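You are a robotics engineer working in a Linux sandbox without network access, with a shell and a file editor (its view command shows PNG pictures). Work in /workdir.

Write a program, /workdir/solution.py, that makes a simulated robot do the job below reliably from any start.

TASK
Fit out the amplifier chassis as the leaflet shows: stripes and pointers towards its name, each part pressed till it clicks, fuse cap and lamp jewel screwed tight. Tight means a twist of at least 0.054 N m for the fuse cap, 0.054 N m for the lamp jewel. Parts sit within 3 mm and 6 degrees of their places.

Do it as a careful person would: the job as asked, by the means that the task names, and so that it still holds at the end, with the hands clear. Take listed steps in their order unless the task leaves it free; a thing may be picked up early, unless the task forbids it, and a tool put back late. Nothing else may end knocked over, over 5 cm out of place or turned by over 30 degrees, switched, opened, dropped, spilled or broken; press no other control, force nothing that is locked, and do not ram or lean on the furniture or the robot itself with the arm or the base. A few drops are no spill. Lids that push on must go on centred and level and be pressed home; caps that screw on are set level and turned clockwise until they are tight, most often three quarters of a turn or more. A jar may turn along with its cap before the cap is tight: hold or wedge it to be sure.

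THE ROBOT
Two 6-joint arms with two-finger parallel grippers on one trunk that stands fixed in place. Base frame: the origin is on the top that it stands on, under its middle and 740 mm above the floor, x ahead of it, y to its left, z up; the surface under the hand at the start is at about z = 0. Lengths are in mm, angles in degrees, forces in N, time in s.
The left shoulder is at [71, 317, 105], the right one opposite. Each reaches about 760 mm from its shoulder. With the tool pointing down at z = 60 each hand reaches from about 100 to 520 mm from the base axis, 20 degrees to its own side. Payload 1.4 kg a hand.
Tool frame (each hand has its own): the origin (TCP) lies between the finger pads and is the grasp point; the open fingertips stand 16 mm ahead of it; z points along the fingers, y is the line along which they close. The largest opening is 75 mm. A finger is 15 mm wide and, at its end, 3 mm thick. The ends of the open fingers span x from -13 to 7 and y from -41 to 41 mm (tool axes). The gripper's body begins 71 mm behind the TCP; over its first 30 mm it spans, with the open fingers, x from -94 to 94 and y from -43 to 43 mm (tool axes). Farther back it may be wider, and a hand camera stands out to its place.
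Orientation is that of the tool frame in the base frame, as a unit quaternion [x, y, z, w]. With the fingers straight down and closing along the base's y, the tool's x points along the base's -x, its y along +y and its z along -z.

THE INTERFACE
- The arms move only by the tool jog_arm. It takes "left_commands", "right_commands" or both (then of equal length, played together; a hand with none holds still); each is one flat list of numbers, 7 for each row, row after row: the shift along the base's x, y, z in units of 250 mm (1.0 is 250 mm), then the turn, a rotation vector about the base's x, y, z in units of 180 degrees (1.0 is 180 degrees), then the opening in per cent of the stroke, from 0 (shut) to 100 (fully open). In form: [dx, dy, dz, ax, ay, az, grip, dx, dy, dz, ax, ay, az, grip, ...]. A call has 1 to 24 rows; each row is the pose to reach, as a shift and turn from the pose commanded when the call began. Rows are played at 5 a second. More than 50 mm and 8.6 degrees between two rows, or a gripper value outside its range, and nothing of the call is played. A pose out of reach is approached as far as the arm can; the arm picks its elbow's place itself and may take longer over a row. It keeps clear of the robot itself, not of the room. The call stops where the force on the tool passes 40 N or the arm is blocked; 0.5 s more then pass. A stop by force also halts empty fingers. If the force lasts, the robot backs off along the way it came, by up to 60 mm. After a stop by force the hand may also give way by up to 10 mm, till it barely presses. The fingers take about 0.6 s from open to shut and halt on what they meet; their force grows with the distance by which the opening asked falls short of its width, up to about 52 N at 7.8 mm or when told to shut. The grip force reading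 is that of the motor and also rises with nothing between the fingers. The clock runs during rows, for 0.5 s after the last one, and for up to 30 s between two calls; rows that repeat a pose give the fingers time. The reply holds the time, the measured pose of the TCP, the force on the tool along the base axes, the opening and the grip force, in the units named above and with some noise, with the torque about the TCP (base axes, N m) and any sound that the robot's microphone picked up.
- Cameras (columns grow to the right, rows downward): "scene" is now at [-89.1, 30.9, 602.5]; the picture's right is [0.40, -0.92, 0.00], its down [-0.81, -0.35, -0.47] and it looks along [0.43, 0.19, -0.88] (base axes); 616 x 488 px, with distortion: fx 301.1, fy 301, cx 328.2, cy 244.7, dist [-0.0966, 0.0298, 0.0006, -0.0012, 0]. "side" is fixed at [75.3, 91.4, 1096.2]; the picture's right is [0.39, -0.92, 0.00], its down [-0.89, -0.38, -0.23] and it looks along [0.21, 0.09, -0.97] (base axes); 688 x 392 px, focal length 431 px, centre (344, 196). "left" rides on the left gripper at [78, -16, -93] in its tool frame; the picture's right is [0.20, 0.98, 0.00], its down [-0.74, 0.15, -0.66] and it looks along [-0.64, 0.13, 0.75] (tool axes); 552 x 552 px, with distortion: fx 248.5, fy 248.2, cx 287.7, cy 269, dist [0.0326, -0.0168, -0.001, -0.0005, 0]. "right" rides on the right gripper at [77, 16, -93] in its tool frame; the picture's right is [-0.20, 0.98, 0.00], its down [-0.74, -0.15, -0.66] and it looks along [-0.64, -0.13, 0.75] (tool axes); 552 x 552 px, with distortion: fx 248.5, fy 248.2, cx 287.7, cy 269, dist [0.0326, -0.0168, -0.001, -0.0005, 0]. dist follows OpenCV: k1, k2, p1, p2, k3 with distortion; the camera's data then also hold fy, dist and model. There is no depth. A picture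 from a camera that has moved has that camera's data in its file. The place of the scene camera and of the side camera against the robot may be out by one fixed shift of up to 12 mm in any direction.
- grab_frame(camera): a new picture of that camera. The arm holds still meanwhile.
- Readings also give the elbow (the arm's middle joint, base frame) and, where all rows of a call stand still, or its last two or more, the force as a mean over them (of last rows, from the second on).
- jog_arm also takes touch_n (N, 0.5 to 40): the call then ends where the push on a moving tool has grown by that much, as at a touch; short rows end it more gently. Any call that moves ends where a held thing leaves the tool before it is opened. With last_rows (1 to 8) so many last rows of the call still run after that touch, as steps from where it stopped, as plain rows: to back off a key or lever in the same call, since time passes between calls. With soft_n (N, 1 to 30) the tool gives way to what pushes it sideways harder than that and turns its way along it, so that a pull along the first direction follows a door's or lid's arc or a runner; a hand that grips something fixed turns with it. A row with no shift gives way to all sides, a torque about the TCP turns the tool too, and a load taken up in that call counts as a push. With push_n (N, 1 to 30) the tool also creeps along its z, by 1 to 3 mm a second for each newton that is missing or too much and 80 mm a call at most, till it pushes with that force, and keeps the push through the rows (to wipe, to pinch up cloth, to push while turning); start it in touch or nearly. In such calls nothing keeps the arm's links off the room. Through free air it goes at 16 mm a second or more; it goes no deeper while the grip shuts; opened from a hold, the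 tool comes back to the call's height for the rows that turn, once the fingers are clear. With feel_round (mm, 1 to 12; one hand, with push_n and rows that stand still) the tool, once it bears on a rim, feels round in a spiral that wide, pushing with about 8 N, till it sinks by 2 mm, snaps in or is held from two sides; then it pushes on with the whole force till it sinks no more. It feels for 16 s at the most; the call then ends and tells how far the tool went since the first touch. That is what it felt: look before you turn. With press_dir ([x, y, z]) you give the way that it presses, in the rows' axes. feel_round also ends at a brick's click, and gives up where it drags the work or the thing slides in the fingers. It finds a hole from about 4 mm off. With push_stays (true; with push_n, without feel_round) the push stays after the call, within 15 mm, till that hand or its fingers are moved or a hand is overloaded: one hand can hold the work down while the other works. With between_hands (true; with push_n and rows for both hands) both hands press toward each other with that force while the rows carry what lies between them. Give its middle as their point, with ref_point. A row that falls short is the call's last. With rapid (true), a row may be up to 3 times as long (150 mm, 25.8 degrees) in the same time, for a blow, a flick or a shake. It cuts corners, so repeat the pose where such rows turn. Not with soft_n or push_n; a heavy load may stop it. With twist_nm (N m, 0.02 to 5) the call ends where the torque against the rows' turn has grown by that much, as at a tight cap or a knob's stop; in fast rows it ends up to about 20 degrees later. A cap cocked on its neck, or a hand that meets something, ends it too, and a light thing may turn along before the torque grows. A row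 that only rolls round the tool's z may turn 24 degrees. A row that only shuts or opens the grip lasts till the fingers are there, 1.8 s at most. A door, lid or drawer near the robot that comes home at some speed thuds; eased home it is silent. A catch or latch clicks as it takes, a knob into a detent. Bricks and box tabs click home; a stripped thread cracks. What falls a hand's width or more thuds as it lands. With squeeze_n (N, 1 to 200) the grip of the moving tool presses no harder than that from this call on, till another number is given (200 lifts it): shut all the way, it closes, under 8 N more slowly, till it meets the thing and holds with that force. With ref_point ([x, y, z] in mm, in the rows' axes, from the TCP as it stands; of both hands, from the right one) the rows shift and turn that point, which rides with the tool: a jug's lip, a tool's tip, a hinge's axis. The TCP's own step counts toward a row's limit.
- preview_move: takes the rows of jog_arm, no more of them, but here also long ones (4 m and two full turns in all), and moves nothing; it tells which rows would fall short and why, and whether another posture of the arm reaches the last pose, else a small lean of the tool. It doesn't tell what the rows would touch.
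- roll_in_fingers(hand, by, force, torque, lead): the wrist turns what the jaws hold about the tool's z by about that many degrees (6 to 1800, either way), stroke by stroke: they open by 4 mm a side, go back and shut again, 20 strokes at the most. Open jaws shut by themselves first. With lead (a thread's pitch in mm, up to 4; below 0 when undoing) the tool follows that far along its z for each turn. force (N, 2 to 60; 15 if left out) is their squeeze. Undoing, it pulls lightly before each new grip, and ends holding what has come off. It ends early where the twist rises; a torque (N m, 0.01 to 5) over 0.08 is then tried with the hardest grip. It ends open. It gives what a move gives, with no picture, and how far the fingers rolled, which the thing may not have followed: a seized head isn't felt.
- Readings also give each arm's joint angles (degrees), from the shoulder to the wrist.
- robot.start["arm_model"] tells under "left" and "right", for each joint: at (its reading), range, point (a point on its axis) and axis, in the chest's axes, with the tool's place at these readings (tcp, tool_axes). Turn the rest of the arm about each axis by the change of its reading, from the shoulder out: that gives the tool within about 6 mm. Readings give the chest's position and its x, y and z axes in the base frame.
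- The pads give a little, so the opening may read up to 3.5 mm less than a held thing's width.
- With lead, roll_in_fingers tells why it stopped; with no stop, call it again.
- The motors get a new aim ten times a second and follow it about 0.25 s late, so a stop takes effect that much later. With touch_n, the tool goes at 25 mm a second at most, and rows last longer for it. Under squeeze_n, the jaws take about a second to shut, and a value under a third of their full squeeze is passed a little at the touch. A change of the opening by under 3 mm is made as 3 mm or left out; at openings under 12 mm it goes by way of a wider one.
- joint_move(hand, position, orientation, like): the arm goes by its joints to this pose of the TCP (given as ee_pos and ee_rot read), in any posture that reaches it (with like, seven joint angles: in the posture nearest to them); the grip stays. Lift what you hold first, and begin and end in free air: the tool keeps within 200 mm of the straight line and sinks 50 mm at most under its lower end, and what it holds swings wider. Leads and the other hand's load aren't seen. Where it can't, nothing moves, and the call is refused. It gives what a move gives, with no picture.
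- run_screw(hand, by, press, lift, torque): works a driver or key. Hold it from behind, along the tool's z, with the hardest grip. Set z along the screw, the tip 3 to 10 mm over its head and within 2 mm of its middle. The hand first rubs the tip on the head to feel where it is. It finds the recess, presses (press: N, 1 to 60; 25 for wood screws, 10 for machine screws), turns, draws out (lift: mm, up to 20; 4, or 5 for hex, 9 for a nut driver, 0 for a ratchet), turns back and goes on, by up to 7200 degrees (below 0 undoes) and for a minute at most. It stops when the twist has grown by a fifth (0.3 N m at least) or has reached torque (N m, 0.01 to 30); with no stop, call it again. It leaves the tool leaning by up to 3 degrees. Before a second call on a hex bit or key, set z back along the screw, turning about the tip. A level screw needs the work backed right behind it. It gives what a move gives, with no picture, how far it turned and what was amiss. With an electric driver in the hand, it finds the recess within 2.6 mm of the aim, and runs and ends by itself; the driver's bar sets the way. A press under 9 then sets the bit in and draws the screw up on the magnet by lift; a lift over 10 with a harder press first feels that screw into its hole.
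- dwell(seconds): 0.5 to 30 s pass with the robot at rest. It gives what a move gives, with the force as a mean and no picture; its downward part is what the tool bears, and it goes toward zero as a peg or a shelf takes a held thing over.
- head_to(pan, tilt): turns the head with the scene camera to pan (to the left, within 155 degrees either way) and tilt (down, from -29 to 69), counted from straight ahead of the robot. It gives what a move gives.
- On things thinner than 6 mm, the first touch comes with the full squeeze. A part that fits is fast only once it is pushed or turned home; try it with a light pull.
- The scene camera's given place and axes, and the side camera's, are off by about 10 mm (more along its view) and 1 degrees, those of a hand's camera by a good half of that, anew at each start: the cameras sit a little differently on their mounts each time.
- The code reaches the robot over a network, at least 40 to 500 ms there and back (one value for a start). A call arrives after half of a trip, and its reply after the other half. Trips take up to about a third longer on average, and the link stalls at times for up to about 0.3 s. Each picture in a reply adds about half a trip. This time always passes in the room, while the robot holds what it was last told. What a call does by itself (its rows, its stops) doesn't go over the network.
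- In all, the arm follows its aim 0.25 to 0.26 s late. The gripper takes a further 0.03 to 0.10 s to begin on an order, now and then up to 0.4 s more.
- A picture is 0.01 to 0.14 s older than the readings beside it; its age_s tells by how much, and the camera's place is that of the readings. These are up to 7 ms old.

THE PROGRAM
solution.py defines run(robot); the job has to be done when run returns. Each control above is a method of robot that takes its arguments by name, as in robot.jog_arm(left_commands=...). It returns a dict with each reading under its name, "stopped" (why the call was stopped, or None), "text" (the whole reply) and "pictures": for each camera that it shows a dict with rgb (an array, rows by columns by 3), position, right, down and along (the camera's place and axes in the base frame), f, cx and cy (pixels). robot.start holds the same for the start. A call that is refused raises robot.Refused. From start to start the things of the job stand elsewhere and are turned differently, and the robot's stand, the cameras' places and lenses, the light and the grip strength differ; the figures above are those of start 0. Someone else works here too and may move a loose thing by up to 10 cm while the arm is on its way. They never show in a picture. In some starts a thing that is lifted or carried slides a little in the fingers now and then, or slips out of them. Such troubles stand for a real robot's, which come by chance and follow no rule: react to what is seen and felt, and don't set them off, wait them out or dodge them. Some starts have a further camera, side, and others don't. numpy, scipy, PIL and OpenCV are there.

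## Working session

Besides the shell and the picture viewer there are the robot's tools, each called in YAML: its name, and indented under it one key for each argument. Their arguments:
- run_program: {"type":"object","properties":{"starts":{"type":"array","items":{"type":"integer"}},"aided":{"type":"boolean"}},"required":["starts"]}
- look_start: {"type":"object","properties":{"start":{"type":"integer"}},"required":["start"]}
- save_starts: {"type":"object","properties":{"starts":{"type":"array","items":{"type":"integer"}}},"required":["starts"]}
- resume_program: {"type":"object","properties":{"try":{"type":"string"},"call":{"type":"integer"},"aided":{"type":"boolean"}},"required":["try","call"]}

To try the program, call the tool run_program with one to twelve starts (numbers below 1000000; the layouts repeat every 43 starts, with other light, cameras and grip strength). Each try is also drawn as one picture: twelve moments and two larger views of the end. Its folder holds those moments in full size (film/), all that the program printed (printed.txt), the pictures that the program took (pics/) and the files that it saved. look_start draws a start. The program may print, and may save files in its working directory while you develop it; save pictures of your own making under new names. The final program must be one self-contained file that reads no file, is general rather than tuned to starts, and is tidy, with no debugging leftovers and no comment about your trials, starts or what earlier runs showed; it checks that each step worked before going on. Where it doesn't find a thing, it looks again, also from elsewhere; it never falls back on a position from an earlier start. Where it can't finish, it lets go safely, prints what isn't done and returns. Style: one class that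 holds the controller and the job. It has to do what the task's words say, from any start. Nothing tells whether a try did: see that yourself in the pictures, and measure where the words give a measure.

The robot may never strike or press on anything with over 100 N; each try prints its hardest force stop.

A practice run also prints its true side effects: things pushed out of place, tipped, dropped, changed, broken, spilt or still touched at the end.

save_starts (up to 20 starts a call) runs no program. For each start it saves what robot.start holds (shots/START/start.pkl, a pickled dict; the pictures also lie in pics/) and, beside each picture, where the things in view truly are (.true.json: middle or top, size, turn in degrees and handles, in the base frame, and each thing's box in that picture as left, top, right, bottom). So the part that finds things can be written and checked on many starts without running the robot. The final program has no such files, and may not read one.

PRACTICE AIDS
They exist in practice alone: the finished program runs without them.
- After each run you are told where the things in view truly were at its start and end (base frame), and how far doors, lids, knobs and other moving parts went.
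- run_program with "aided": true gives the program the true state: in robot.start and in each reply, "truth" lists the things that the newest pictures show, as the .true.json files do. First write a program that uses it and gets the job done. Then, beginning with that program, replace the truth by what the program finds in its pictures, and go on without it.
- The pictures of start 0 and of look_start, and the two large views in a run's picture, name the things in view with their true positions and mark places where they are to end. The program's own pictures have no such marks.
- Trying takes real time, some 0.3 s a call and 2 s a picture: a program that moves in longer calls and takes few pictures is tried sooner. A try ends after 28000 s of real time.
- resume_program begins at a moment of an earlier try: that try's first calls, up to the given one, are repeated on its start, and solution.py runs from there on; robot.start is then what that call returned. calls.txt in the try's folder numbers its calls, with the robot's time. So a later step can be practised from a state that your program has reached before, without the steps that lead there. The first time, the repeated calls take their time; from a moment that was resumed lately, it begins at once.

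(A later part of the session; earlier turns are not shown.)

```bash
cd /workdir; cat src/h_move.py src/j_job.py src/z_run.py
```

```text
    # ------------------------------------------------------------ choosing a move

    def where(self, spot):
        """Pose of a part that is at home in a spot."""
        return self.place(spot.landmark) @ spot.local

    def fixture_pose(self, spot):
        return self.place(spot.landmark) @ spot.fixture.local

    def grasp_costs(self, hand, kind, grasps, pose, layers, rise, push=0.0):
        """What each grasp of a part at this pose costs; infinite if it can't be made.

        The hand comes and goes along its fingers, the part goes straight up or down by the rise."""
        tools = pose @ grasps.tool
        costs = np.full(tools.shape[:2], np.inf)
        near = (tools[..., 2, 2] < 0.2) & (carry(tools, kind.hand[::7])[..., 2].min(-1) > 0)
        near[near] = self.joint_room(hand, self.joints_for(hand, tools[near])) > 1.5
        tools, style = tools[near], np.nonzero(near)[0]
        stations = np.stack([*(tools @ shift(0, 0, -share * grasps.retreat[style]) for share in (0, 0.5, 1)),
                             shift(0, 0, rise / 2) @ tools, shift(0, 0, rise) @ tools], 1)
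        joints = self.joints_for(hand, stations)
        room, strain = self.joint_room(hand, joints).min(1), 0
        if push:
            pushing = joints[:, 0] + (push + 6) * GIVE * self.levers(hand, joints[:, 0], inverse(grasps.tool[near])[:, :3, 3])
            camera = carry(self.links(hand, pushing)[-1], box_points(*HAND_BOXES[2], 35)) - self.base[hand]
            room, strain = np.minimum(room, self.joint_room(hand, pushing)), self.strain(hand, joints[:, 0], pushing)
            room[(np.linalg.norm(camera[..., :2], axis=-1).min(1) < 62) | (strain > 1.05)] = -1
        margin = np.where(room > 1.5, MARGINS[-1], -99.0)
        for k, points in enumerate([kind.hand, *[gripper_points(kind.opening)] * 2, kind.hand, kind.hand]):
            margin[margin >= 0] = np.minimum(margin[margin >= 0], clearance(layers, stations[margin >= 0, k], points))
        cost = 10 / (1 + margin.clip(0) / 1.5) + 4 / (1 + room.clip(0) / 4) + grasps.cost[style] + 5 * strain ** 3
        costs[near] = np.where(margin >= 0, cost + self.doubt * self.rng.uniform(size=len(cost)), np.inf)
        return costs

    def has_room(self, kind, spot, layers):
        """Whether a part fits into a spot and can be lowered into it."""
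        pose = self.where(spot)
        body = carry(pose, kind.hull)
        body = body[(kind.hull[:, 2] > spot.sunk + 4) & (body[:, 2] > self.ground(pose[None, :3, 3])[0] + 6)]
        return not len(body) or clearance(layers, np.eye(4), body) >= 2

    def free_spots(self, part, layers, poses):
        """Some bare places, well apart, where a part could rest in one of these poses."""
        spots, lying = [], len(poses) > 1
        grid = carry(self.chassis, level_grid((-30, 30, 0), 160, 480, 10).reshape(-1, 3))
        grid[:, 2] = self.ground(grid)
        bare = layers[-1][map_cells(grid)] < grid[:, 2] + MARGINS[-1] + 1
        for step in MARGINS[-1] * turn("z", np.arange(0, 360, 45))[:, :3, 0]:
            bare &= self.ground(grid + step) == grid[:, 2]
        grid = grid[bare]
        near = part.pose[:3, 3] if lying else (part.pose[:3, 3] + self.chassis[:3, 3]) / 2
        for _ in range(7 if lying else 14):
            if not len(grid):
                break
            point = grid[np.linalg.norm(grid - near, axis=1).argmin()]
            grid = grid[np.linalg.norm(grid - point, axis=1) > 65]
            spots += [make_spot("chassis", inverse(self.chassis) @ shift(*point) @ pose) for pose in poses]
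        return spots

    def stands(self, part, layers):
        """The spots in which a part can stand for a while."""
        if part.kind.holder is None:
            spots = self.free_spots(part, layers, [np.eye(4)])
        else:
            spots = [holder for holder in self.holders if suits(holder, part)]
        return [spot for spot in spots if self.has_room(part.kind, spot, layers)]

    def berths(self, part, layers, pose):
        """The spots in which a part can be laid down in a pose, whichever way it then points."""
        spots = self.free_spots(part, layers, turn("z", np.arange(0, 360, 30)) @ pose)
        return [spot for spot in spots if self.has_room(part.kind, spot, layers)]

    def plan_move(self, part, seat):
        """The first of the moves that take a part to a seat best, directly or by way of other spots, or None."""
        kind, count = part.kind, len(AZIMUTHS)
        ways = kind.grasps if is_upright(part.pose) else kind.side_grasps
        layers = {hand: self.obstacles(hand, [part]) for hand in HANDS}

        def costs(pose, sunk, push=0.0):
            return np.array([self.grasp_costs(hand, kind, ways, pose, layers[hand], sunk + RISE, push) for hand in HANDS])

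        def stop(spot, grasps, onward):
            return SimpleNamespace(spot=spot, grasps=grasps, onward=onward)

        here = costs(part.pose, part.sunk)
        onward = np.where((AZIMUTHS == 0) | (kind.stripe is None or not seat.final), 0.0, np.inf)
        blind = BLIND * ways.blind * (seat.final and kind.holder is not None)
        stops = [stop(seat, costs(self.where(seat), seat.sunk, kind.push * seat.final) + blind, onward)]
        if kind.socket and not self.has_room(kind, seat, layers["left"]) or not np.isfinite(here).any():
            return None
        best = None
        for detours in range(4):
            if detours:
                spots = self.stands(part, layers["left"])
                if detours > 1 and not is_upright(part.pose):
                    spots = self.berths(part, layers["left"], kind.lying)
                for spot, later in product(spots, [list(stops)]):
                    grasps, onward = costs(self.where(spot), spot.sunk), np.full(count, np.inf)
                    for after in later if np.isfinite(grasps).any() else ():
                        moves = turn_costs(grasps, after.grasps).min((0, 1, 2))
                        onward = np.minimum(onward, turn_costs(moves, after.onward).min(0) + DETOUR)
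                    stops.append(stop(spot, grasps, onward))
            for option in stops:
                if option.spot.final and kind.stripe and not part.turn_known:
                    continue
                onward = option.onward
                if kind.stripe and not part.turn_known:
                    onward = onward.min() + is_upright(part.pose) * 10 * (1 - np.cos(np.radians(AZIMUTHS)))
                totals = turn_costs(here, option.grasps) + onward + 1e-3 * np.abs(wrapped(AZIMUTHS))
                if totals.min() < (best.cost if best else np.inf):
                    hand, style, azimuth, swing = np.unravel_index(totals.argmin(), totals.shape)
                    best = SimpleNamespace(
                        cost=totals.min(), part=part, hand=list(HANDS)[hand], grasp=ways.tool[style, azimuth],
                        retreat=ways.retreat[style], spot=option.spot, yaw=AZIMUTHS[swing])
            if best and best.cost < 14 + 30 * detours:
                break
        return best

    def choose_move(self, seats):
        """The best next move towards filling one of these seats, or None."""
        moves, wanted = [], []
        for part in sorted(self.loose_parts(), key=lambda part: not is_upright(part.pose)):
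            seat = next((seat for seat in seats if seat.kind is part.kind), None)
            if seat and (is_upright(part.pose) or not moves):
                wanted.append(part)
                moves += filter(None, [self.plan_move(part, seat)])
        move = min(moves, key=lambda move: move.cost, default=None)
        if move is None or move.cost > AWKWARD:
            return self.make_room(move.part if move else wanted[0], move is None) or move
        return move

    def make_room(self, blocked, desperate):
        """A move that takes a neighbour out of the way of a part, or None."""
        def effort(without):
            return min(self.grasp_costs(hand, blocked.kind, blocked.kind.side_grasps, blocked.pose,
                                        self.obstacles(hand, without), RISE).min() for hand in HANDS)

        gap = lambda point: np.linalg.norm((point - middle(blocked))[:2])
        neighbours = [part for part in self.loose_parts() if part is not blocked and gap(middle(part)) < 140]
        efforts, now = [effort([blocked, part]) for part in neighbours], effort([blocked])
        for k in np.lexsort(([gap(middle(part)) for part in neighbours], efforts)):
            if desperate or efforts[k] < now - 3:
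                part = neighbours[k]
                spots = self.stands(part, self.obstacles("left", [part]))
                moves = [self.plan_move(part, spot) for spot in spots if gap(self.where(spot)[:3, 3]) > 140]
                if any(moves):
                    return min(filter(None, moves), key=lambda move: move.cost)

    # ------------------------------------------------------------ the job

    def lay_out(self):
        """Lists the parts, their holders and their seats, the seats in the leaflet's order."""
        shapes = {name: make_shape(((0, 0), (radius, 0), (radius, height), (0, height)), (height,))
                  for name, (radius, height) in FIXTURES.items()}

        def fixture(name, x, y, z):
            return name and SimpleNamespace(name=name, kind=shapes[name], local=shift(x, y, z), sunk=0)

        for kind in self.kinds.values():
            for x, y, z in kind.seats:
                self.seats.append(make_spot("chassis", shift(x, y, z), kind.stem, fixture(kind.socket, x, y, 0), kind))
            for tray, x, y, z in kind.slots:
                holder = fixture(kind.holder, x, y, TRAY_FLOOR)
                slot = make_spot(tray, shift(x, y, z), TRAY_FLOOR + holder.kind.height + 1 - z if holder else 0, holder)
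                self.holders += [slot] if holder else []
                self.parts.append(SimpleNamespace(kind=kind, slot=slot, pose=None, turn_known=False))

    def spot_chassis(self):
        """The chassis' rough pose from the scene camera; the head looks round if it doesn't show at once."""
        score, chassis = self.find_chassis(self.grab("scene"))
        for pan, tilt in product((20, 45, -10, 70, -40), (60, 50)):
            if score < 0.37:
                self.take_reply(self.robot.head_to(pan=pan, tilt=tilt))
                score, chassis = max((score, chassis), self.find_chassis(self.grab("scene")), key=lambda found: found[0])
        return chassis

    def survey(self):
        """Finds the chassis, calibrates both arms on it and finds the parts that are in their places on the trays."""
        self.forget()
        chassis = self.spot_chassis()
        self.set_landmark("chassis", chassis)
        for hand, side in HANDS.items():
            self.set_landmark(hand, chassis @ shift(0, -side * TRAY_OFFSET, -CHASSIS_TOP))
        self.lay_out()
        self.unseen = [carry(chassis, box_points(*box, top, top, 1.3)) for *box, top in UNSEEN]
        for hand in HANDS:
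            self.hand_view(hand)
            self.rise(hand, 45)
        views = []
        for hand, point, distance in SURVEY:
            for _ in range(3):
                try:
                    views.append(self.look_at(hand, carry(self.chassis, [point])[0], distance, views[-3:]))
                    break
                except Setback as setback:
                    print(setback)
        self.anchor_again(views)
        if any(sum(view.marks for view in views if view.hand == hand) < 8 for hand in HANDS):
            raise Setback("the hands' cameras do not find the chassis")
        self.unseen = []
        near = lambda part: [view for view in views if view.hand == part.slot.landmark][-5:]
        for part in self.parts:
            part.pose = self.where(part.slot)
            self.note_support(part)
        for part in self.parts:
            if not self.measure(part, near(part), 0.36):
                self.lose(part)
        self.surveyed = True
        for part in self.parts:
            if part.pose is None:
                self.locate(part, near(part))

    def steps(self):
        """The seats by the leaflet's steps; within a step their order is free."""
        return [[seat for seat in self.seats if seat.kind.name in names] for names in LEAFLET]

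    def loose_parts(self):
        return [part for part in self.parts if not (part.pose is not None and part.spot and part.spot.done)]

    def advance(self, seats):
        """Makes one move towards filling one of these seats."""
        self.recover()
        for part in self.loose_parts():
            if part.pose is None:
                self.locate(part)
        for part in self.loose_parts():
            if any(part.kind is seat.kind for seat in seats) and is_upright(part.pose):
                if part.spot and part.spot.final and part.kind.screwed:
                    return self.screw(part)
                if part.kind.stripe and not part.inspected:
                    part.inspected = True
                    self.inspect(part)
        move = self.choose_move(seats)
        if move is None:
            raise Setback(f"no hand can bring a {seats[0].kind.name} to its place")
        self.pick(move)
        self.put(move.hand, move.spot, move.yaw, move.retreat)
        self.check(move.part, move.hand)

    def check(self, part, hand):
        """Looks whether a part that was just let go has stayed, unless a click has told so."""
        if not (part.spot and part.spot.done and part.kind.push):
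            self.take_reply(self.robot.dwell(seconds=0.5))
            if not self.measure(part, [self.steady_view(hand)]) and not (part.spot and part.spot.done):
                self.lose(part)
                raise Setback(f"a {part.kind.name} did not stay where it was put")

    def recover(self):
        """After a setback: draws the hands clear, and puts down what they still hold."""
        for hand in HANDS:
            part = self.held[hand]
            if part is not None and not self.holds(hand):
                self.held[hand], part.pose = None, self.tool(hand) @ part.in_hand
                self.lose(part)
            self.back_out(hand)
            if self.held[hand] is not None:
                self.set_aside(hand)

    def persist(self, action, finished, tries):
        """Repeats an action till it has done its work; setbacks make the plans vary."""
        for _ in range(tries):
            if finished():
                break
            try:
                action()
                self.doubt /= 2
            except Setback as setback:
                print(setback)
                self.doubt = min(self.doubt + 1.5, 8)
                for side in HANDS if self.surveyed else ():
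                    self.set_landmark(side, self.place(side))
        return finished()

    def withdraw(self):
        self.recover()
        for hand in HANDS:
            self.travel(hand, PARKED)

    def fit_out(self):
        for step in self.steps():
            open_seats = lambda: [seat for seat in step if not seat.done]
            if not self.persist(lambda: self.advance(open_seats()), lambda: not open_seats(), MOST_MOVES * len(step)):
                break
        self.persist(self.withdraw, lambda: all(map(self.is_parked, HANDS)) and not any(self.held.values()), 6)

    def work(self):
        if self.persist(self.survey, lambda: self.surveyed, 3):
            self.fit_out()
        missing = [seat.kind.name for seat in self.seats if not seat.done]
        print("not fitted: " + ", ".join(missing) if missing else "the chassis is fitted out")


def run(robot):
    AmplifierFitter(robot).work()
```

```bash
cd /workdir; cat src/f_see.py; cat devjob.py; cat lg.sh sm.sh res.sh full.sh t30.py
```

```text
    # ------------------------------------------------------------ placing the cameras

    def make_view(self, picture):
        axes = Rotation.from_matrix(np.array([picture["right"], picture["down"], picture["along"]]).T)
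        pose = shift(*picture["position"])
        pose[:3, :3] = axes.as_matrix()
        rgb = np.asarray(picture["rgb"], np.float32)
        return SimpleNamespace(
            pose=pose, rgb=rgb, grey=rgb.mean(2), gradients=gradients(rgb), free=np.ones(rgb.shape[:2], np.float32),
            focal=np.array([picture["f"], picture.get("fy", picture["f"])]), fixes={}, marks=0,
            centre=np.array([picture["cx"], picture["cy"]]), dist=picture.get("dist", np.zeros(5)))

    def grab(self, camera):
        return self.make_view(self.robot.grab_frame(camera=camera)["pictures"][camera])

    def hand_view(self, hand):
        """A picture from a hand's camera, placed by the arm's readings and calibration."""
        view = self.grab(hand)
        self.mount.setdefault(hand, inverse(self.read[hand]) @ view.pose)
        self.read[hand] = view.pose @ inverse(self.mount[hand])
        view.hand, view.joints, view.opening = hand, self.joints(hand), self.reply[hand + "_opening"]
        self.place_view(view)
        if hand not in self.finger_fix and self.held[hand] is None:
            self.fit_fingers(view)
        self.mask_gripper(view)
        view.grey_level = self.grey_level(view)
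        return view

    def steady_view(self, hand):
        """A view from the resting hand, placed exactly by the chassis and the trays where it shows them."""
        view = self.hand_view(hand)
        self.anchor(view)
        return view

    def grey_level(self, view):
        """The colour that the trays' grey has in a view, as its exposure changes from picture to picture."""
        def shown(name, half_x, half_y, height):
            points = carry(self.place(name), level_grid((0, 0, height), half_x, half_y, 10).reshape(-1, 3))
            return sample(view.rgb, project(view, points[in_sight(view, points) & ~self.behind_chassis(view, points)])) + 1

        floors = np.vstack([shown(side, 110, 110, TRAY_FLOOR) for side in HANDS])
        greys = self.greys[view.hand]
        if len(floors) > 50:
            greys.append(np.median(floors, 0))
        usual = np.median(greys, 0) if greys else np.full(3, 110.0)
        levels = np.concatenate([floors[:, 1], shown("chassis", 100, 140, 0.5)[:, 1] / CHASSIS_SHADE])
        return (usual * (np.median(levels) / usual[1] if len(levels) > 30 else 1)).astype(np.float32)

    def anchor(self, view):
        """Finds the landmarks in a view and improves the calibration by them."""
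        known = sum(fix.hand == view.hand for fix in self.fixes)
        spread = np.repeat([(14, 3), (6, 1.2), (4, 0.8), (3, 0.6), (2, 0.4)][min(known, 4)], 3)
        if known < 4:
            self.sight_chassis(view, spread)
        self.fix_by_marks(view, spread, 4.0)
        self.fix_by_marks(view, spread, 2.0)
        if known or view.fixes:
            for side in HANDS:
                self.fix_by_tray(view, side, spread)
        if view.fixes:
            self.note_fixes(view)
            self.calibrate()
        self.place_view(view)

    def anchor_again(self, views):
        """Goes over earlier views once more, now that the calibration tells closely where their landmarks are."""
        spread = np.repeat((2, 0.4), 3)
        self.fixes = [fix for fix in self.fixes if not any(fix.joints is view.joints for view in views)]
        for view in views:
            view.fixes = {}
            self.place_view(view)
            self.fix_by_marks(view, spread, 4.0)
            self.fix_by_marks(view, spread, 2.0)
            for side in HANDS:
                self.fix_by_tray(view, side, spread)
            if view.fixes:
                self.note_fixes(view)
        self.calibrate()
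        for view in views:
            self.place_view(view)

    def place_view(self, view):
        """Sets the pose of a view from the arm's readings and from the landmarks found in it."""
        tool, mount = self.true_tool(view.hand, view.joints), self.camera_mount(view.hand)
        information, pull = np.diag(WOBBLE ** -2.0), np.zeros(6)
        for index, (seen, known) in view.fixes.items():
            information = information + known
            pull += known @ to_step(inverse(tool) @ self.places[index] @ seen @ inverse(mount))
        view.wobble = to_pose(np.linalg.solve(information, pull))
        view.tool = tool @ view.wobble
        view.pose = view.tool @ mount

    def finger_lines(self, hand, opening):
        for outline, side in zip(FINGER_OUTLINES, (HANDS[hand], -HANDS[hand])):
            yield side, (outline + [0, opening / 2, 0]) * [1, side, 1]

    def mask_gripper(self, view):
        """Marks the pixels that the gripper leaves free."""
        shapes = [[(x, y, z) for x in (8, -62) for y in (-65, 65) for z in (-63, -130)]]
        for side, line in self.finger_lines(view.hand, view.opening):
            root = (FINGER_ROOT + [0, view.opening / 2, 0]) * [1, side, 1]
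            shapes += [line[1:6], np.vstack([line[:2], line[5:], root])]
        for corners in shapes:
            pixels = np.round(project(view, carry(view.tool, corners))).astype(np.int32)
            cv2.fillConvexPoly(view.free, cv2.convexHull(pixels), 0)
        view.free = cv2.erode(view.free, np.ones((5, 5)), borderValue=0)

    def fit_fingers(self, view):
        """Finds from the open fingers' outline how the camera truly sits on the hand."""
        points, tangents = [], []
        for side, line in self.finger_lines(view.hand, view.opening):
            for a, b in zip(line, line[1:]):
                count = max(3, int(np.linalg.norm(b - a) / 2))
                points += list(a + (b - a) * (np.arange(count)[:, None] + 0.5) / count)
                tangents += [unit(b - a) * side] * count
        nominal = view.pose @ inverse(self.mount[view.hand])
        step, information, support = fit_outline(
            lambda step: [(view, nominal @ to_pose(step), np.array(points), np.array(tangents), np.ones(len(points)))],
            CALIBRATION_SPREAD[6:12], (30, 12, 4, 2.5))
        if support > 0.5:
            self.finger_fix[view.hand] = step, np.linalg.cholesky(information + 1e-6 * np.eye(6)).T
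            self.calibration[view.hand][6:12] = step
            self.place_view(view)

    def mark_scores(self, view, reach):
        """For each mark in sight: its place and how well the picture matches it at shifts of up to a reach."""
        for (_, place, width, height), (picture, mask) in zip(MARKS, self.mark_pictures):
            area = carry(self.chassis, level_grid(place, height / 2 + 1.5, width / 2 + 1, 3).reshape(-1, 3))
            if not in_sight(view, area).all():
                continue
            half_x, half_y = (np.array(picture.shape) // 2 + round(reach / MARK_PITCH)) * MARK_PITCH
            patch = sample(view.grey, project(view, carry(self.chassis, level_grid(place, half_x, half_y, MARK_PITCH))))
            scores = cv2.matchTemplate(patch, picture, cv2.TM_CCOEFF_NORMED, mask=mask)
            yield np.array(place, float), np.nan_to_num(scores, posinf=0, neginf=0).clip(-1, 1)

    def sight_chassis(self, view, spread):
        """Turns and shifts a view roughly to where it must be to show the marks as it does."""
        reach = round(3 * spread[0] + 12 * spread[3])
        found = list(self.mark_scores(view, reach))
        if len(found) < 5:
            return
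        places = np.array([place for place, _ in found])
        tables = [cv2.GaussianBlur(cv2.dilate(scores.clip(0.3) ** 2, np.ones((5, 5))), (0, 0), 2) for _, scores in found]
        eye = inverse(self.chassis) @ view.pose

        def score(steps):
            rays = carry(eye @ inverse(to_pose(steps)) @ inverse(eye), places) - eye[:3, 3]
            gaps = eye[:3, 3] + rays * ((places[:, 2] - eye[2, 3]) / rays[..., 2])[..., None] - places
            cells = (reach - gaps[..., 1::-1]) / MARK_PITCH
            return sum(sample(table, cells[:, k]) for k, table in enumerate(tables))

        view.pose = view.pose @ to_pose(search(score, spread, 8, 12000))
        view.tool = view.pose @ inverse(self.camera_mount(view.hand))

    def fix_by_marks(self, view, spread, reach):
        """Places a view exactly by the names and sockets of the chassis."""
        places, pixels = [], []
        for place, scores in self.mark_scores(view, reach):
            row, column = np.unravel_index(scores.argmax(), scores.shape)
            if scores[row, column] > 0.7 and 0 < row < len(scores) - 1 and 0 < column < len(scores) - 1:
                cell = np.array([row + peak_offset(*scores[row - 1:row + 2, column]),
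                                 column + peak_offset(*scores[row, column - 1:column + 2])])
                places.append(place)
                pixels.append(project(view, carry(self.chassis, [place + [*(reach - cell * MARK_PITCH), 0]]))[0])
        view.marks = 0
        view.fixes.pop(self.landmark["chassis"], None)
        if len(places) < 2:
            return self.place_view(view)
        points, start, mount = carry(self.chassis, places), view.tool, self.camera_mount(view.hand)

        def misses(step):
            view.tool = start @ to_pose(step)
            view.pose = view.tool @ mount
            return (project(view, points) - pixels).ravel() / 0.15

        step = np.zeros(6)
        for scale in (30, 10, 4, 2, 2):
            gaps = misses(step)
            slopes = np.array([misses(step + 0.01 * e) - gaps for e in np.eye(6)]).T / 0.01
            weights = np.repeat(1 / (1 + (gaps.reshape(-1, 2) ** 2).sum(1) / scale ** 2), 2)
            information = slopes.T * weights @ slopes
            step -= np.linalg.solve(information + np.diag(spread ** -2.0), slopes.T @ (weights * gaps) + step / spread ** 2)
        view.marks = int((np.linalg.norm(misses(step).reshape(-1, 2), axis=1) < 4).sum())
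        if view.marks >= (2 if spread[0] <= 2 else 5):
            view.fixes[self.landmark["chassis"]] = inverse(self.chassis) @ view.pose, information
        else:
            self.place_view(view)

    def fix_by_tray(self, view, side, spread):
        """Finds where a view stands to a tray by the tray's grey edge against the wood."""
        index = self.landmark[side]
        sightings = sum(index in fix.indices for fix in self.fixes)
        spread = spread + np.repeat((0, 0) if sightings > 1 else (4, 0.5), 3)
        in_tool = inverse(view.tool) @ self.places[index]
        points, tangents = tray_outline(carry(inverse(self.places[index]), view.pose[None, :3, 3])[0])
        placed = carry(self.places[index], points)
        shown = in_sight(view, placed) & ~self.behind_chassis(view, placed)
        shown &= np.linalg.norm(placed - view.pose[:3, 3], axis=1) < 450
        if shown.sum() < 45:
            return
        red, _, blue = cv2.split(cv2.GaussianBlur(view.rgb / view.grey_level, (0, 0), 0.6))
        greyest = cv2.erode(np.log((red + 0.1) / (blue + 0.1)), np.ones((9, 9)))[..., None]
        warmth = SimpleNamespace(**vars(view))
        warmth.gradients = [slope * (greyest < 0.17) for slope in gradients(160 * (red - blue))]
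        points, tangents = carry(in_tool, points[shown]), tangents[shown] @ in_tool[:3, :3].T
        step, information, support = fit_outline(
            lambda step: [(warmth, view.tool @ to_pose(step), points, tangents, -np.ones(len(points)))],
            spread, (6 * spread[0], 6, 3, 2.5))
        if support > 0.56:
            view.fixes[index] = inverse(view.tool @ to_pose(step) @ in_tool) @ view.pose, information * 0.5

    def behind_chassis(self, view, points):
        line = carry(inverse(self.chassis), np.linspace(points, view.pose[:3, 3], 60)[1:])
        return np.any([(line > (x0, y0, -99)).all(-1) & (line < (x1, y1, top)).all(-1)
                       for x0, x1, y0, y1, top in FURNITURE], (0, 1))

    def note_fixes(self, view):
        """Keeps for the calibration how a view stood to its landmarks; all of them share the arm's wobble."""
        indices = (list(view.fixes) * 3)[:3]
        blocks = [view.fixes[index][1] * (k < len(view.fixes)) for k, index in enumerate(indices)]
        stacked = np.vstack(blocks)
        information = block_diag(*blocks) - stacked @ np.linalg.solve(sum(blocks) + np.diag(WOBBLE ** -2.0), stacked.T)
        values, vectors = np.linalg.eigh(information)
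        self.fixes.append(SimpleNamespace(
            hand=view.hand, joints=view.joints, indices=indices, seen=[view.fixes[index][0] for index in indices],
            root=(vectors * np.sqrt(values.clip(0))).T))

    def calibrate(self):
        """Fits both arms' errors and the landmarks' places to all the views that show landmarks."""
        start = np.array(self.places)
        fixes = {hand: [np.array([getattr(fix, key) for fix in self.fixes if fix.hand == hand])
                        for key in ("joints", "indices", "seen", "root")] for hand in HANDS}
        size = 2 * len(CALIBRATION_MEAN)

        def misses(x):
            moves = x[size:].reshape(-1, 3)
            places = start @ shift(moves[:, 0], moves[:, 1], 0) @ turn("z", moves[:, 2])
            self.places = list(places)
            rows = [(moves / [30, 30, 4]).ravel()]
            for hand, calibration in zip(HANDS, x[:size].reshape(2, -1)):
                self.calibration[hand] = calibration.copy()
                rows.append((calibration - CALIBRATION_MEAN) / CALIBRATION_SPREAD)
                if hand in self.finger_fix:
                    step, root = self.finger_fix[hand]
                    rows.append(root @ (calibration[6:12] - step))
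                joints, indices, seen, roots = fixes[hand]
                if len(joints):
                    tools = places[indices] @ seen @ inverse(self.camera_mount(hand))
                    gaps = small_step(inverse(self.true_tool(hand, joints))[:, None] @ tools)
                    rows.append(np.einsum("nij,nj->ni", roots, gaps.reshape(-1, 18)).ravel())
            return np.concatenate(rows)

        guess = np.concatenate([*self.calibration.values(), np.zeros(3 * len(start))])
        return misses(least_squares(misses, guess, loss="soft_l1", f_scale=2.0, max_nfev=8, ftol=1e-3, x_scale="jac").x)

    def set_landmark(self, name, pose):
        """Sets where the chassis or a tray is thought to be; earlier views no longer bear on it, as it may have moved."""
        self.landmark[name] = len(self.places)
        self.places.append(pose)

    def find_chassis(self, view):
        """How well a picture of the scene camera shows the chassis, and the chassis' rough pose in it."""
        pitch = 3.0
        grid = level_grid((330, 0, CHASSIS_TOP + 14), 330, 720, pitch)
        ground = np.log(sample(view.rgb, project(view, grid)).min(2) + 20)
        ground -= cv2.GaussianBlur(ground, (0, 0), 8)
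        plan = level_grid(0, 114, 150, pitch)
        window = np.ones(plan.shape[:2], np.float32)
        contrast = np.sqrt(cv2.matchTemplate(ground ** 2, window, cv2.TM_CCORR) + 0.01 * window.size)
        best = (-1, None)
        for yaw in range(-44, 45, 2):
            local = carry(turn("z", -yaw), plan)
            drawn = np.zeros(plan.shape[:2], np.float32)
            for name, place, width, height in MARKS:
                gap = local[..., :2] - place[:2]
                if name in PIN_RINGS:
                    drawn += np.linalg.norm(gap, axis=-1) < width * 0.8
                else:
                    drawn += 0.4 * (np.abs(gap) < (height / 2, width / 2)).all(-1)
            drawn = cv2.GaussianBlur(drawn, (0, 0), 1) - cv2.GaussianBlur(drawn, (0, 0), 8)
            _, score, _, (column, row) = cv2.minMaxLoc(
                cv2.matchTemplate(ground, drawn, cv2.TM_CCOEFF) / np.linalg.norm(drawn) / contrast)
            if score > best[0]:
                x, y, _ = grid[row + len(plan) // 2, column + plan.shape[1] // 2]
                best = (score, shift(x, y, CHASSIS_TOP) @ turn("z", yaw))
        return best
"""development subclass: logs, compares with the truth, writes checkpoints"""
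import sys; sys.path.insert(0,'/workdir')
from core import *
import core,pickle,time,traceback,os,glob
np.set_printoptions(precision=1,suppress=True,linewidth=200)
HT=dict(zip(KINDS,(74,88,98,58,64,32,20,25,20)))
class Proxy:
    def __init__(s,robot,n=0): s.r=robot;s.n=n;s.start=robot.start;s.Refused=robot.Refused
    def __getattr__(s,k):
        f=getattr(s.r,k)
        def call(**a):
            s.n+=1
            return f(**a)
        return call
def f1(a): return '['+' '.join(f'{x:.1f}' for x in np.ravel(a))+']'
class Dev(AmplifierFitter):
    SKIP=('robot','reply','log','file','t0','truth','stop_after')
    def __init__(s,robot,n=0):
        s.setup();super().__init__(Proxy(robot,n))
    def setup(s):
        s.log=[];s.t0=time.process_time();s.truth=None;s.file=open('log.txt','w',buffering=1);s.stop_after=None
    def say(s,*a): print(f'{s.robot.n:4d} {s.reply["time_s"]:5.0f}s',*a,file=s.file)
    def grab(s,camera):
        r=s.robot.grab_frame(camera=camera);v=s.make_view(r['pictures'][camera]);v.truth=s.truth=r.get('truth');v.camera=camera;v.call=s.robot.n
        return v
    def locate(s,part,views=()):
        s.say('LOCATE',part.kind.name,f1(carry(inverse(s.chassis),[part.last[:3,3]])));super().locate(part,views)
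    def best_match(s,part,*a):
        r=super().best_match(part,*a);s.say('  match',s.describe(part,r) if r is not None else None);return r
    def steady_view(s,h):
        v=super().steady_view(h);s.keep(v);return v
    def keep(s,v):
        w={k:x for k,x in vars(v).items() if k not in('gradients','grey','rgb','free','tints','open')}
        w['places']=list(s.places);w['parts']=[(p.kind.name,p.pose,getattr(p,'sunk',0)) for p in s.parts];s.log.append(w)
    def W(s):
        c=s.chassis[:3,3];return s.chassis@shift(-(290 if c[0]<315 else 340),-round(c[1]/50)*50,-50)
    def true_of(s,part,pose=None):
        pose=part.pose if pose is None else pose
        ts=[t for t in s.truth or () if t['name']==part.kind.name]
        if not ts or pose is None: return None
        c=carry(pose,[(0,0,HT[part.kind.name]/2)])[0]
        t=min(ts,key=lambda t:np.linalg.norm(carry(s.W(),[t['centre']])[0]-c))
        return t,c-carry(s.W(),[t['centre']])[0]
    def describe(s,part,pose=None):
        pose=part.pose if pose is None else pose
        if pose is None: return 'nowhere'
        L=inverse(s.chassis)@pose;tilt=np.degrees(np.arccos(min(1,L[2,2])))
        out=f'{part.kind.name} at {f1(L[:3,3])} yaw {heading(L[:3,0]):.1f} tilt {tilt:.1f}'
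        t=s.true_of(part,pose)
        if t: out+=(f' head {heading(L[:3,2]):.0f}' if tilt>20 else '')+f' | err {f1(t[1])} true yaw {wrapped(t[0]["yaw"]+90):.0f} tilt {t[0]["tilt"]} foot {t[0]["foot_top_z"][0]-50:.0f}'
        return out
    def play(s,h,joints,**o):
        try: super().play(h,joints,**o)
        finally:
            if getattr(s,'gaps',None) is not None: s.gaps.append((s.read[h]-s.links(h,np.array(joints)[-1])[-1])[:3,3])
            for l in s.reply['text'].split('\n'):
                if 'heard' in l or 'slid' in l or 'left the' in l: s.say('   !',l[:150])
    def settle(s,hand,*a):
        s.gaps=[]
        try: super().settle(hand,*a)
        finally:
            if len(s.gaps)>2: s.say('  settle',*map(f1,s.gaps),'q',f1(s.joints(hand)))
            s.gaps=None
    def judge(s,part,pose,views):
        r=super().judge(part,pose,views);s.last_sure='%.2f %.2f'%r[1:];return r
    def measure(s,part,views,*a):
        ok=super().measure(part,views,*a);s.say('  measure',ok,s.last_sure,s.describe(part),'known' if part.turn_known else '','marks',views[-1].marks,'wob',f1(to_step(views[-1].wobble)));return ok
    def measure_held(s,hand,view,striped):
        p=s.held[hand];g=p.in_hand
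        try: super().measure_held(hand,view,striped)
        finally: s.say('  held',s.describe(p),'sup %.2f %.2f apart %.1f'%s.dbg[:3],'SLID '+f1(to_step(inverse(g)@p.in_hand)) if np.abs((g-p.in_hand)[:3,3]).max()>0.1 else '','marks',view.marks,'wob',f1(to_step(view.wobble)))
    def plan_move(s,part,seat):
        t=time.process_time();m=super().plan_move(part,seat)
        if m:
            g=m.grasp;s.say(' plan',part.kind.name,f1((inverse(s.chassis)@part.pose)[:3,3]),f'{m.hand} cost {m.cost:.1f} tilt {np.degrees(np.arccos(-g[2,2])):.0f} az {heading(g[:3,1])-90:.0f} h {g[2,3]:.0f} yaw {m.yaw}','final' if m.spot.final else 'via '+f1((inverse(s.chassis)@s.where(m.spot))[:3,3]),f'{time.process_time()-t:.1f}s')
        else: s.say(' plan',part.kind.name,'NONE',f'{time.process_time()-t:.1f}s')
        return m
    def pick(s,m):
        s.say('PICK',m.hand,s.describe(m.part));super().pick(m);s.say('  opening',s.reply[m.hand+'_opening'])
    def put(s,hand,spot,yaw,retreat):
        s.say('PUT',f1((inverse(s.chassis)@s.where(spot))[:3,3]),f'yaw {yaw:.0f}');super().put(hand,spot,yaw,retreat)
    def lower(s,hand,tool,top,bottom):
        r=super().lower(hand,tool,top,bottom);s.say('  lower',f1(s.foot_gap(hand,s.held[hand],tool)),'F',f1(s.reply[hand+'_contact_force']));return r
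    def feel_height(s,hand,spot,tool):
        r=super().feel_height(hand,spot,tool);s.say('  felt %.1f'%(r-tool[2,3]));return r
    def foot_gap(s,hand,part,tool):
        r=super().foot_gap(hand,part,tool)
        if sys._getframe(1).f_code.co_name=='press': s.say('    gap',f1(r),'F',f1(s.reply[hand+'_contact_force']))
        return r
    def press(s,hand,part,tool):
        if getattr(s,'weak',0) and s.held[hand] and part.kind.holder is None: return False
        r=super().press(hand,part,tool);s.say('  press',r,f1(super().foot_gap(hand,part,tool)));return r
    def sight_goal(s,hand,spot,yaw):
        s.dbg_holder=None;r=super().sight_goal(hand,spot,yaw)
        if s.dbg_holder is not None: s.say('  holder %.2f'%s.dbg_holder,spot.landmark)
        return r
    def set_opening(s,h,o,**k):
        if o>0 and sys._getframe(1).f_code.co_name=='screw': s.say('   stroke',f1(np.array(sys._getframe(1).f_locals.get('moments',[]))*100),'z',f1((inverse(s.chassis)@s.tool(h))[:3,3]),'open',s.reply[h+'_opening'])
        return super().set_opening(h,o,**k)
    def advance(s,seats):
        seat=seats[0]
        pickle.dump({k:x for k,x in vars(s).items() if k not in s.SKIP},open(f'ck{s.robot.n}.pkl','wb'))
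        s.say('=== seat',next(k for k,x in enumerate(s.seats) if x is seat),seat.kind.name,f'cpu {time.process_time()-s.t0:.0f}')
        if s.stop_after is not None and s.seats[s.stop_after].done: raise SystemExit
        try: super().advance(seats)
        except Setback as e:
            s.say('SETBACK',e);s.count=getattr(s,'count',0)+1
            if s.count>getattr(s,'most',8): raise SystemExit
            raise
    def go(s,what):
        try: what()
        except SystemExit: s.say('exit')
        except Exception: s.say(traceback.format_exc());print(traceback.format_exc()[-600:])
        finally:
            s.say('done',sum(x.done for x in s.seats),f'cpu {time.process_time()-s.t0:.0f}');print('done',sum(x.done for x in s.seats))
            pickle.dump(s.log,open('views.pkl','wb'))
def rundir(run,start=None): return sorted(glob.glob(f'/workdir/runs/{run:03d}_start{"*" if start is None else start}'))[0]
def restored(run,call,robot=None,start=None):
    A=Dev.__new__(Dev);A.setup();vars(A).update(pickle.load(open(f'{rundir(run,start)}/ck{call}.pkl','rb')))
    for n,k in A.kinds.items(): vars(k).update(vars(make_kind(n,KINDS[n])))
    A.doubt=getattr(A,'doubt',0);A.trim=getattr(A,'trim',{h:np.zeros(6) for h in HANDS});A.clicked=False
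    for p in A.parts:
        p.inspected=getattr(p,'inspected',False);p.trusted=getattr(p,'trusted',False);p.lay=getattr(p,'lay',False)
        if np.shape(getattr(p,'last',0))==(3,): p.last=shift(*p.last)
    for h in A.holders+A.seats:
        if h.fixture: h.fixture.sunk=0
    if robot: A.robot=Proxy(robot,call);A.reply=robot.start
    else: A.robot=SimpleNamespace(n=call);A.reply={'time_s':0};A.file=sys.stdout
    return A
#!/bin/bash
d=$(ls -d /workdir/runs/* | grep "runs/${1:-}" | tail -1); sed 's/ wob .*//; s/preamp valve/pre/; s/valve shield/shield/; s/control knob/knob/; s/filter capacitor/cap/; s/rectifier valve/rect/; s/power valve/power/; s/glass fuse/fuse/; s/lamp jewel/jewel/; s/measure/m/; s/  */ /g; s/ tilt 0.[01] / /;s/true yaw/T/; s/-0\.0/0/g; s/\.0\b//g' $d/log.txt | cut -c1-${W:-200}
#!/bin/bash
# one line a start: setbacks and other notable events
for d in /workdir/runs/${1}_start${2:-*}; do b=$(basename $d); echo "== $b $(tail -1 $d/log.txt)"; ./lg.sh $b$ 2>/dev/null | grep -E "SETB|SLID|Traceback|Error|left the|thud|press False" | awk '{$2="";print}' | sed 's/SETBACK //; s/held \(.*\) at .*SLID/\1 SLID/; s/ marks.*//; s/press False.*/pF/' | cut -c1-${W:-70} | tr '\n' ';' | cut -c1-${T:-900}; echo; done
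#!/bin/bash
# res.sh run call [start] [python statements]
cat > /workdir/solution.py <<F
import sys; sys.path.insert(0,'/workdir')
from devjob import *
def run(robot):
    A=restored($((10#$1)),$2,robot,${3:-None});A.count=0
    ${4:-pass}
    A.go(A.fit_out)
F
#!/bin/bash
cat > /workdir/solution.py <<F
import sys; sys.path.insert(0,'/workdir')
from devjob import *
def run(robot):
    A=Dev(robot)
    ${1:-pass}
    A.go(A.work)
F
from rv import *
import sys
st=int(sys.argv[2]);calls=[int(x) for x in sys.argv[3:]]
grid([lab(cv2.resize(gain(upright(v),0.7),(480,480)),f'{st} {v.call}') for v in views(int(sys.argv[1]),st,calls)],min(3,len(calls)))
```

```bash
cd /workdir; ls runs | tail -20; ls runs/035_start28; W=190 ./lg.sh '035_start28$' | awk '$1>=1000 && $1<=1120'
```

```text
030_start32
030_start42
030_start5
030_start8
030_start9
032_start32
033_start1
033_start10
033_start11
033_start16
033_start5
033_start8
034_start16
035_start11
035_start15
035_start18
035_start20
035_start28
035_start32
035_start42
calls.txt
ck1011.pkl
ck1045.pkl
ck1075.pkl
ck1081.pkl
ck1087.pkl
ck121.pkl
ck152.pkl
ck180.pkl
ck213.pkl
ck255.pkl
ck286.pkl
ck290.pkl
ck299.pkl
ck344.pkl
ck378.pkl
ck396.pkl
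ck424.pkl
ck461.pkl
ck487.pkl
ck512.pkl
ck542.pkl
ck569.pkl
ck60.pkl
ck603.pkl
ck627.pkl
ck660.pkl
ck687.pkl
ck692.pkl
ck733.pkl
ck873.pkl
ck900.pkl
ck96.pkl
film
film.png
log.txt
pics
printed.txt
solution.py
views.pkl
1000 2144s stroke [9 26 11 12] z [-3 -81.8 29.8] open 21.4
1009 2164s stroke [8 22 15 11] z [-2.8 -81.5 30.7] open 21.4
1011 2166s === seat 14 knob cpu 119
1011 2166s plan knob [-1.8 -230.2 -44.1] left cost 8.2 tilt 10 az -150 h 21 yaw 0 final 0.1s
1011 2166s plan knob [-1.9 -309.9 -44.1] right cost 19.6 tilt 0 az -240 h 21 yaw 300 via [-160 -210 -50] 0.3s
1011 2166s plan knob [-1.8 -389.6 -44] right cost 19.6 tilt 0 az 10 h 21 yaw 330 via [-160 -210 -50] 0.3s
1011 2166s PICK left knob at [-1.8 -230.2 -44.1] yaw -4.4 | err [-1.8 -0.2 0.9] T -5 tilt 0 foot -45
1016 2181s settle [1 1.5 -0.2] [1.2 -0.4 -1.3] [-0.1 -0.4 0] q [60.5 47.4 55.9 79.9 97 -93.2]
1017 2181s m True 0.82 0.59 knob at [-0.5 -230.2 -45] yaw -4.7 | err [-0.5 -0.2 0] T -5 tilt 0 foot -45 known marks 0
1020 2187s m True 0.74 0.61 knob at [-0.2 -230 -45] yaw -4.2 | err [-0.2 0 0] T -5 tilt 0 foot -45 known marks 0
1024 2199s settle [0.9 -0.9 1.2] [-0.5 0.7 -1.7] [0.8 0 0.5] q [59.7 47.8 62 73 97.1 -93.8]
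1025 2199s m True 0.75 0.58 knob at [-0.3 -230 -45] yaw -4 | err [-0.3 0 0] T -5 tilt 0 foot -45 known marks 0
1028 2204s opening 19.9
1028 2204s PUT [-70 -32 0] yaw 0
1032 2218s settle [1.4 -0.3 1] [-0.3 1.2 0.3] [0.2 0 -0.7] q [51.7 0 111.5 71.6 97.2 -97.7]
1033 2218s held knob at [-70.9 -32.9 37.9] yaw 0.1 tilt 0.4 | err [-0.9 -1 0.9] T -4 tilt 1 foot 37 sup 0.55 0.50 apart 2.2 marks 5
1037 2227s held knob at [-70.7 -32.9 18.4] yaw 0.3 tilt 0.3 | err [-0.7 -0.9 1.4] T -4 tilt 0 foot 17 sup 0.56 0.49 apart 2 marks 4
1039 2233s lower [0.3 -0.4 2.5] F [-1 -0.8 2.1]
1039 2233s gap [0.3 -0.4 2.5] F [-1 -0.8 2.1]
1040 2235s gap [-0.4 -0.3 2] F [0 0.6 5.8]
1041 2237s gap [-0.4 0.2 1.6] F [-1 -0.4 11.6]
1042 2239s ! heard: snap
1042 2239s gap [-1.2 0.7 0.3] F [-0.1 0.8 15.6]
1042 2239s gap [-1.2 0.7 0.3] F [-0.1 0.8 15.6]
1043 2242s press True [0.5 0.1 1.6]
1045 2244s === seat 15 knob cpu 123
1045 2244s plan knob [-1.9 -309.9 -44.1] right cost 8.5 tilt 0 az -230 h 21 yaw 0 final 0.1s
1045 2244s plan knob [-1.8 -389.6 -44] right cost 9.1 tilt 0 az -230 h 21 yaw 0 final 0.1s
1045 2244s PICK right knob at [-1.9 -309.9 -44.1] yaw -5.5 | err [-1.9 0.2 0.9] T -6 tilt 0 foot -45
1053 2269s m True 0.82 0.57 knob at [-0.1 -310 -45] yaw -6.4 | err [-0.1 0 0] T -6 tilt 0 foot -45 known marks 0
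1056 2274s m True 0.78 0.45 knob at [-0.2 -309.6 -44.9] yaw -6.4 | err [-0.2 0.4 0.1] T -6 tilt 0 foot -45 known marks 0
1059 2280s opening 24.2
1059 2280s PUT [-70 -78 0] yaw 0
1063 2290s held knob at [-70.2 -78.2 38.6] yaw 0 tilt 0.2 | err [-0.2 0.8 -1.4] T 19 tilt 1 foot 39 sup 0.48 0.41 apart 1.3 marks 8
1066 2296s held knob at [-70.2 -78.1 17.7] yaw 0.1 | err [-0.2 0.9 -1.3] T 19 tilt 1 foot 18 sup 0.51 0.44 apart 1.3 marks 8
1068 2303s lower [-0.4 0.3 0.6] F [-1.2 -1 -0.2]
1068 2303s gap [-0.4 0.3 0.6] F [-1.2 -1 -0.2]
1069 2305s gap [-1.3 0.6 -0.5] F [0.1 0.6 3.9]
1070 2307s gap [-2.2 0.7 -1.7] F [0.1 0.7 10.4]
1071 2309s gap [-3 1.5 -2.9] F [1 2.5 16.2]
1072 2311s ! heard: snap
1072 2311s gap [-3.4 0.8 -4.6] F [0.2 0.8 17.9]
1072 2311s gap [-3.4 0.8 -4.6] F [0.2 0.8 17.9]
1073 2314s press True [0.2 0.5 -1]
1075 2317s === seat 16 knob cpu 126
1076 2318s plan knob [-1.8 -389.6 -44] right cost 7.5 tilt 0 az 70 h 21 yaw 0 final 0.1s
1076 2318s PICK right knob at [-1.8 -389.6 -44] yaw -1.8 | err [-1.8 0.5 1] T -1 tilt 0 foot -45
1081 2330s m True 0.80 0.56 knob at [0.5 -390.2 -45] yaw -40.8 | err [0.5 -0.2 0] T -1 tilt 0 foot -45 marks 0
1081 2330s SETBACK a knob stands otherwise than it seemed
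1081 2330s === seat 16 knob cpu 127
1081 2330s plan knob [0.5 -390.2 -45] right cost 20.1 tilt 0 az 70 h 21 yaw 350 via [-70 -270 -45] 0.3s
1081 2330s PICK right knob at [0.5 -390.2 -45] yaw -40.8 | err [0.5 -0.2 0] T -1 tilt 0 foot -45
1086 2344s settle [-1.3 -0.7 -0.3] [0.9 -0.5 -0.2] [-0.3 0.2 -0.5] q [15.5 10.5 109.1 55.8 90.1 -13.9]
1087 2344s m True 0.62 0.59 knob at [0.4 -390 -45] yaw -1.9 | err [0.4 0 0] T -1 tilt 0 foot -45 known marks 0
1087 2344s SETBACK a knob stands otherwise than it seemed
1087 2344s === seat 16 knob cpu 128
1087 2344s plan knob [0.4 -390 -45] right cost 9.3 tilt 0 az -240 h 21 yaw 0 final 0.1s
1087 2344s PICK right knob at [0.4 -390 -45] yaw -1.9 | err [0.4 0 0] T -1 tilt 0 foot -45
1091 2354s m True 0.82 0.52 knob at [-0.8 -390 -45] yaw -2.4 | err [-0.8 0 0] T -1 tilt 0 foot -45 known marks 0
1094 2360s m True 0.74 0.48 knob at [-0.5 -389.9 -44.9] yaw -2.4 | err [-0.5 0.1 0.1] T -1 tilt 0 foot -45 known marks 0
1097 2365s opening 19.9
1097 2365s PUT [-70 -124 0] yaw 0
1101 2376s held knob at [-70.6 -124.3 39] yaw 0.1 | err [0.4 -0.3 1] T 7 tilt 1 foot 38 sup 0.40 0.41 apart 0.9 marks 5
1104 2382s held knob at [-69.9 -123.9 19.3] yaw 0.3 tilt 0.3 | err [0.1 0 1.3] T 7 tilt 1 foot 18 sup 0.43 0.42 apart 1 marks 5
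1106 2388s lower [-0.2 0.4 2.3] F [0 0.8 1.4]
1106 2388s gap [-0.2 0.4 2.3] F [0 0.8 1.4]
1107 2390s gap [-1.2 0.5 1.1] F [-0.4 -1.1 4.9]
1108 2392s gap [-1.2 0.1 0.1] F [-0.6 -0.9 9]
1109 2394s gap [-1.9 0.5 -0.6] F [0.6 1.4 16.1]
1110 2396s ! heard: snap
1110 2396s gap [-2.9 1.3 -2.5] F [0.6 2.7 19.4]
1110 2396s gap [-2.9 1.3 -2.5] F [0.6 2.7 19.4]
1111 2399s press True [-0.3 0.4 0.9]
1116 2411s done 17 cpu 132
```

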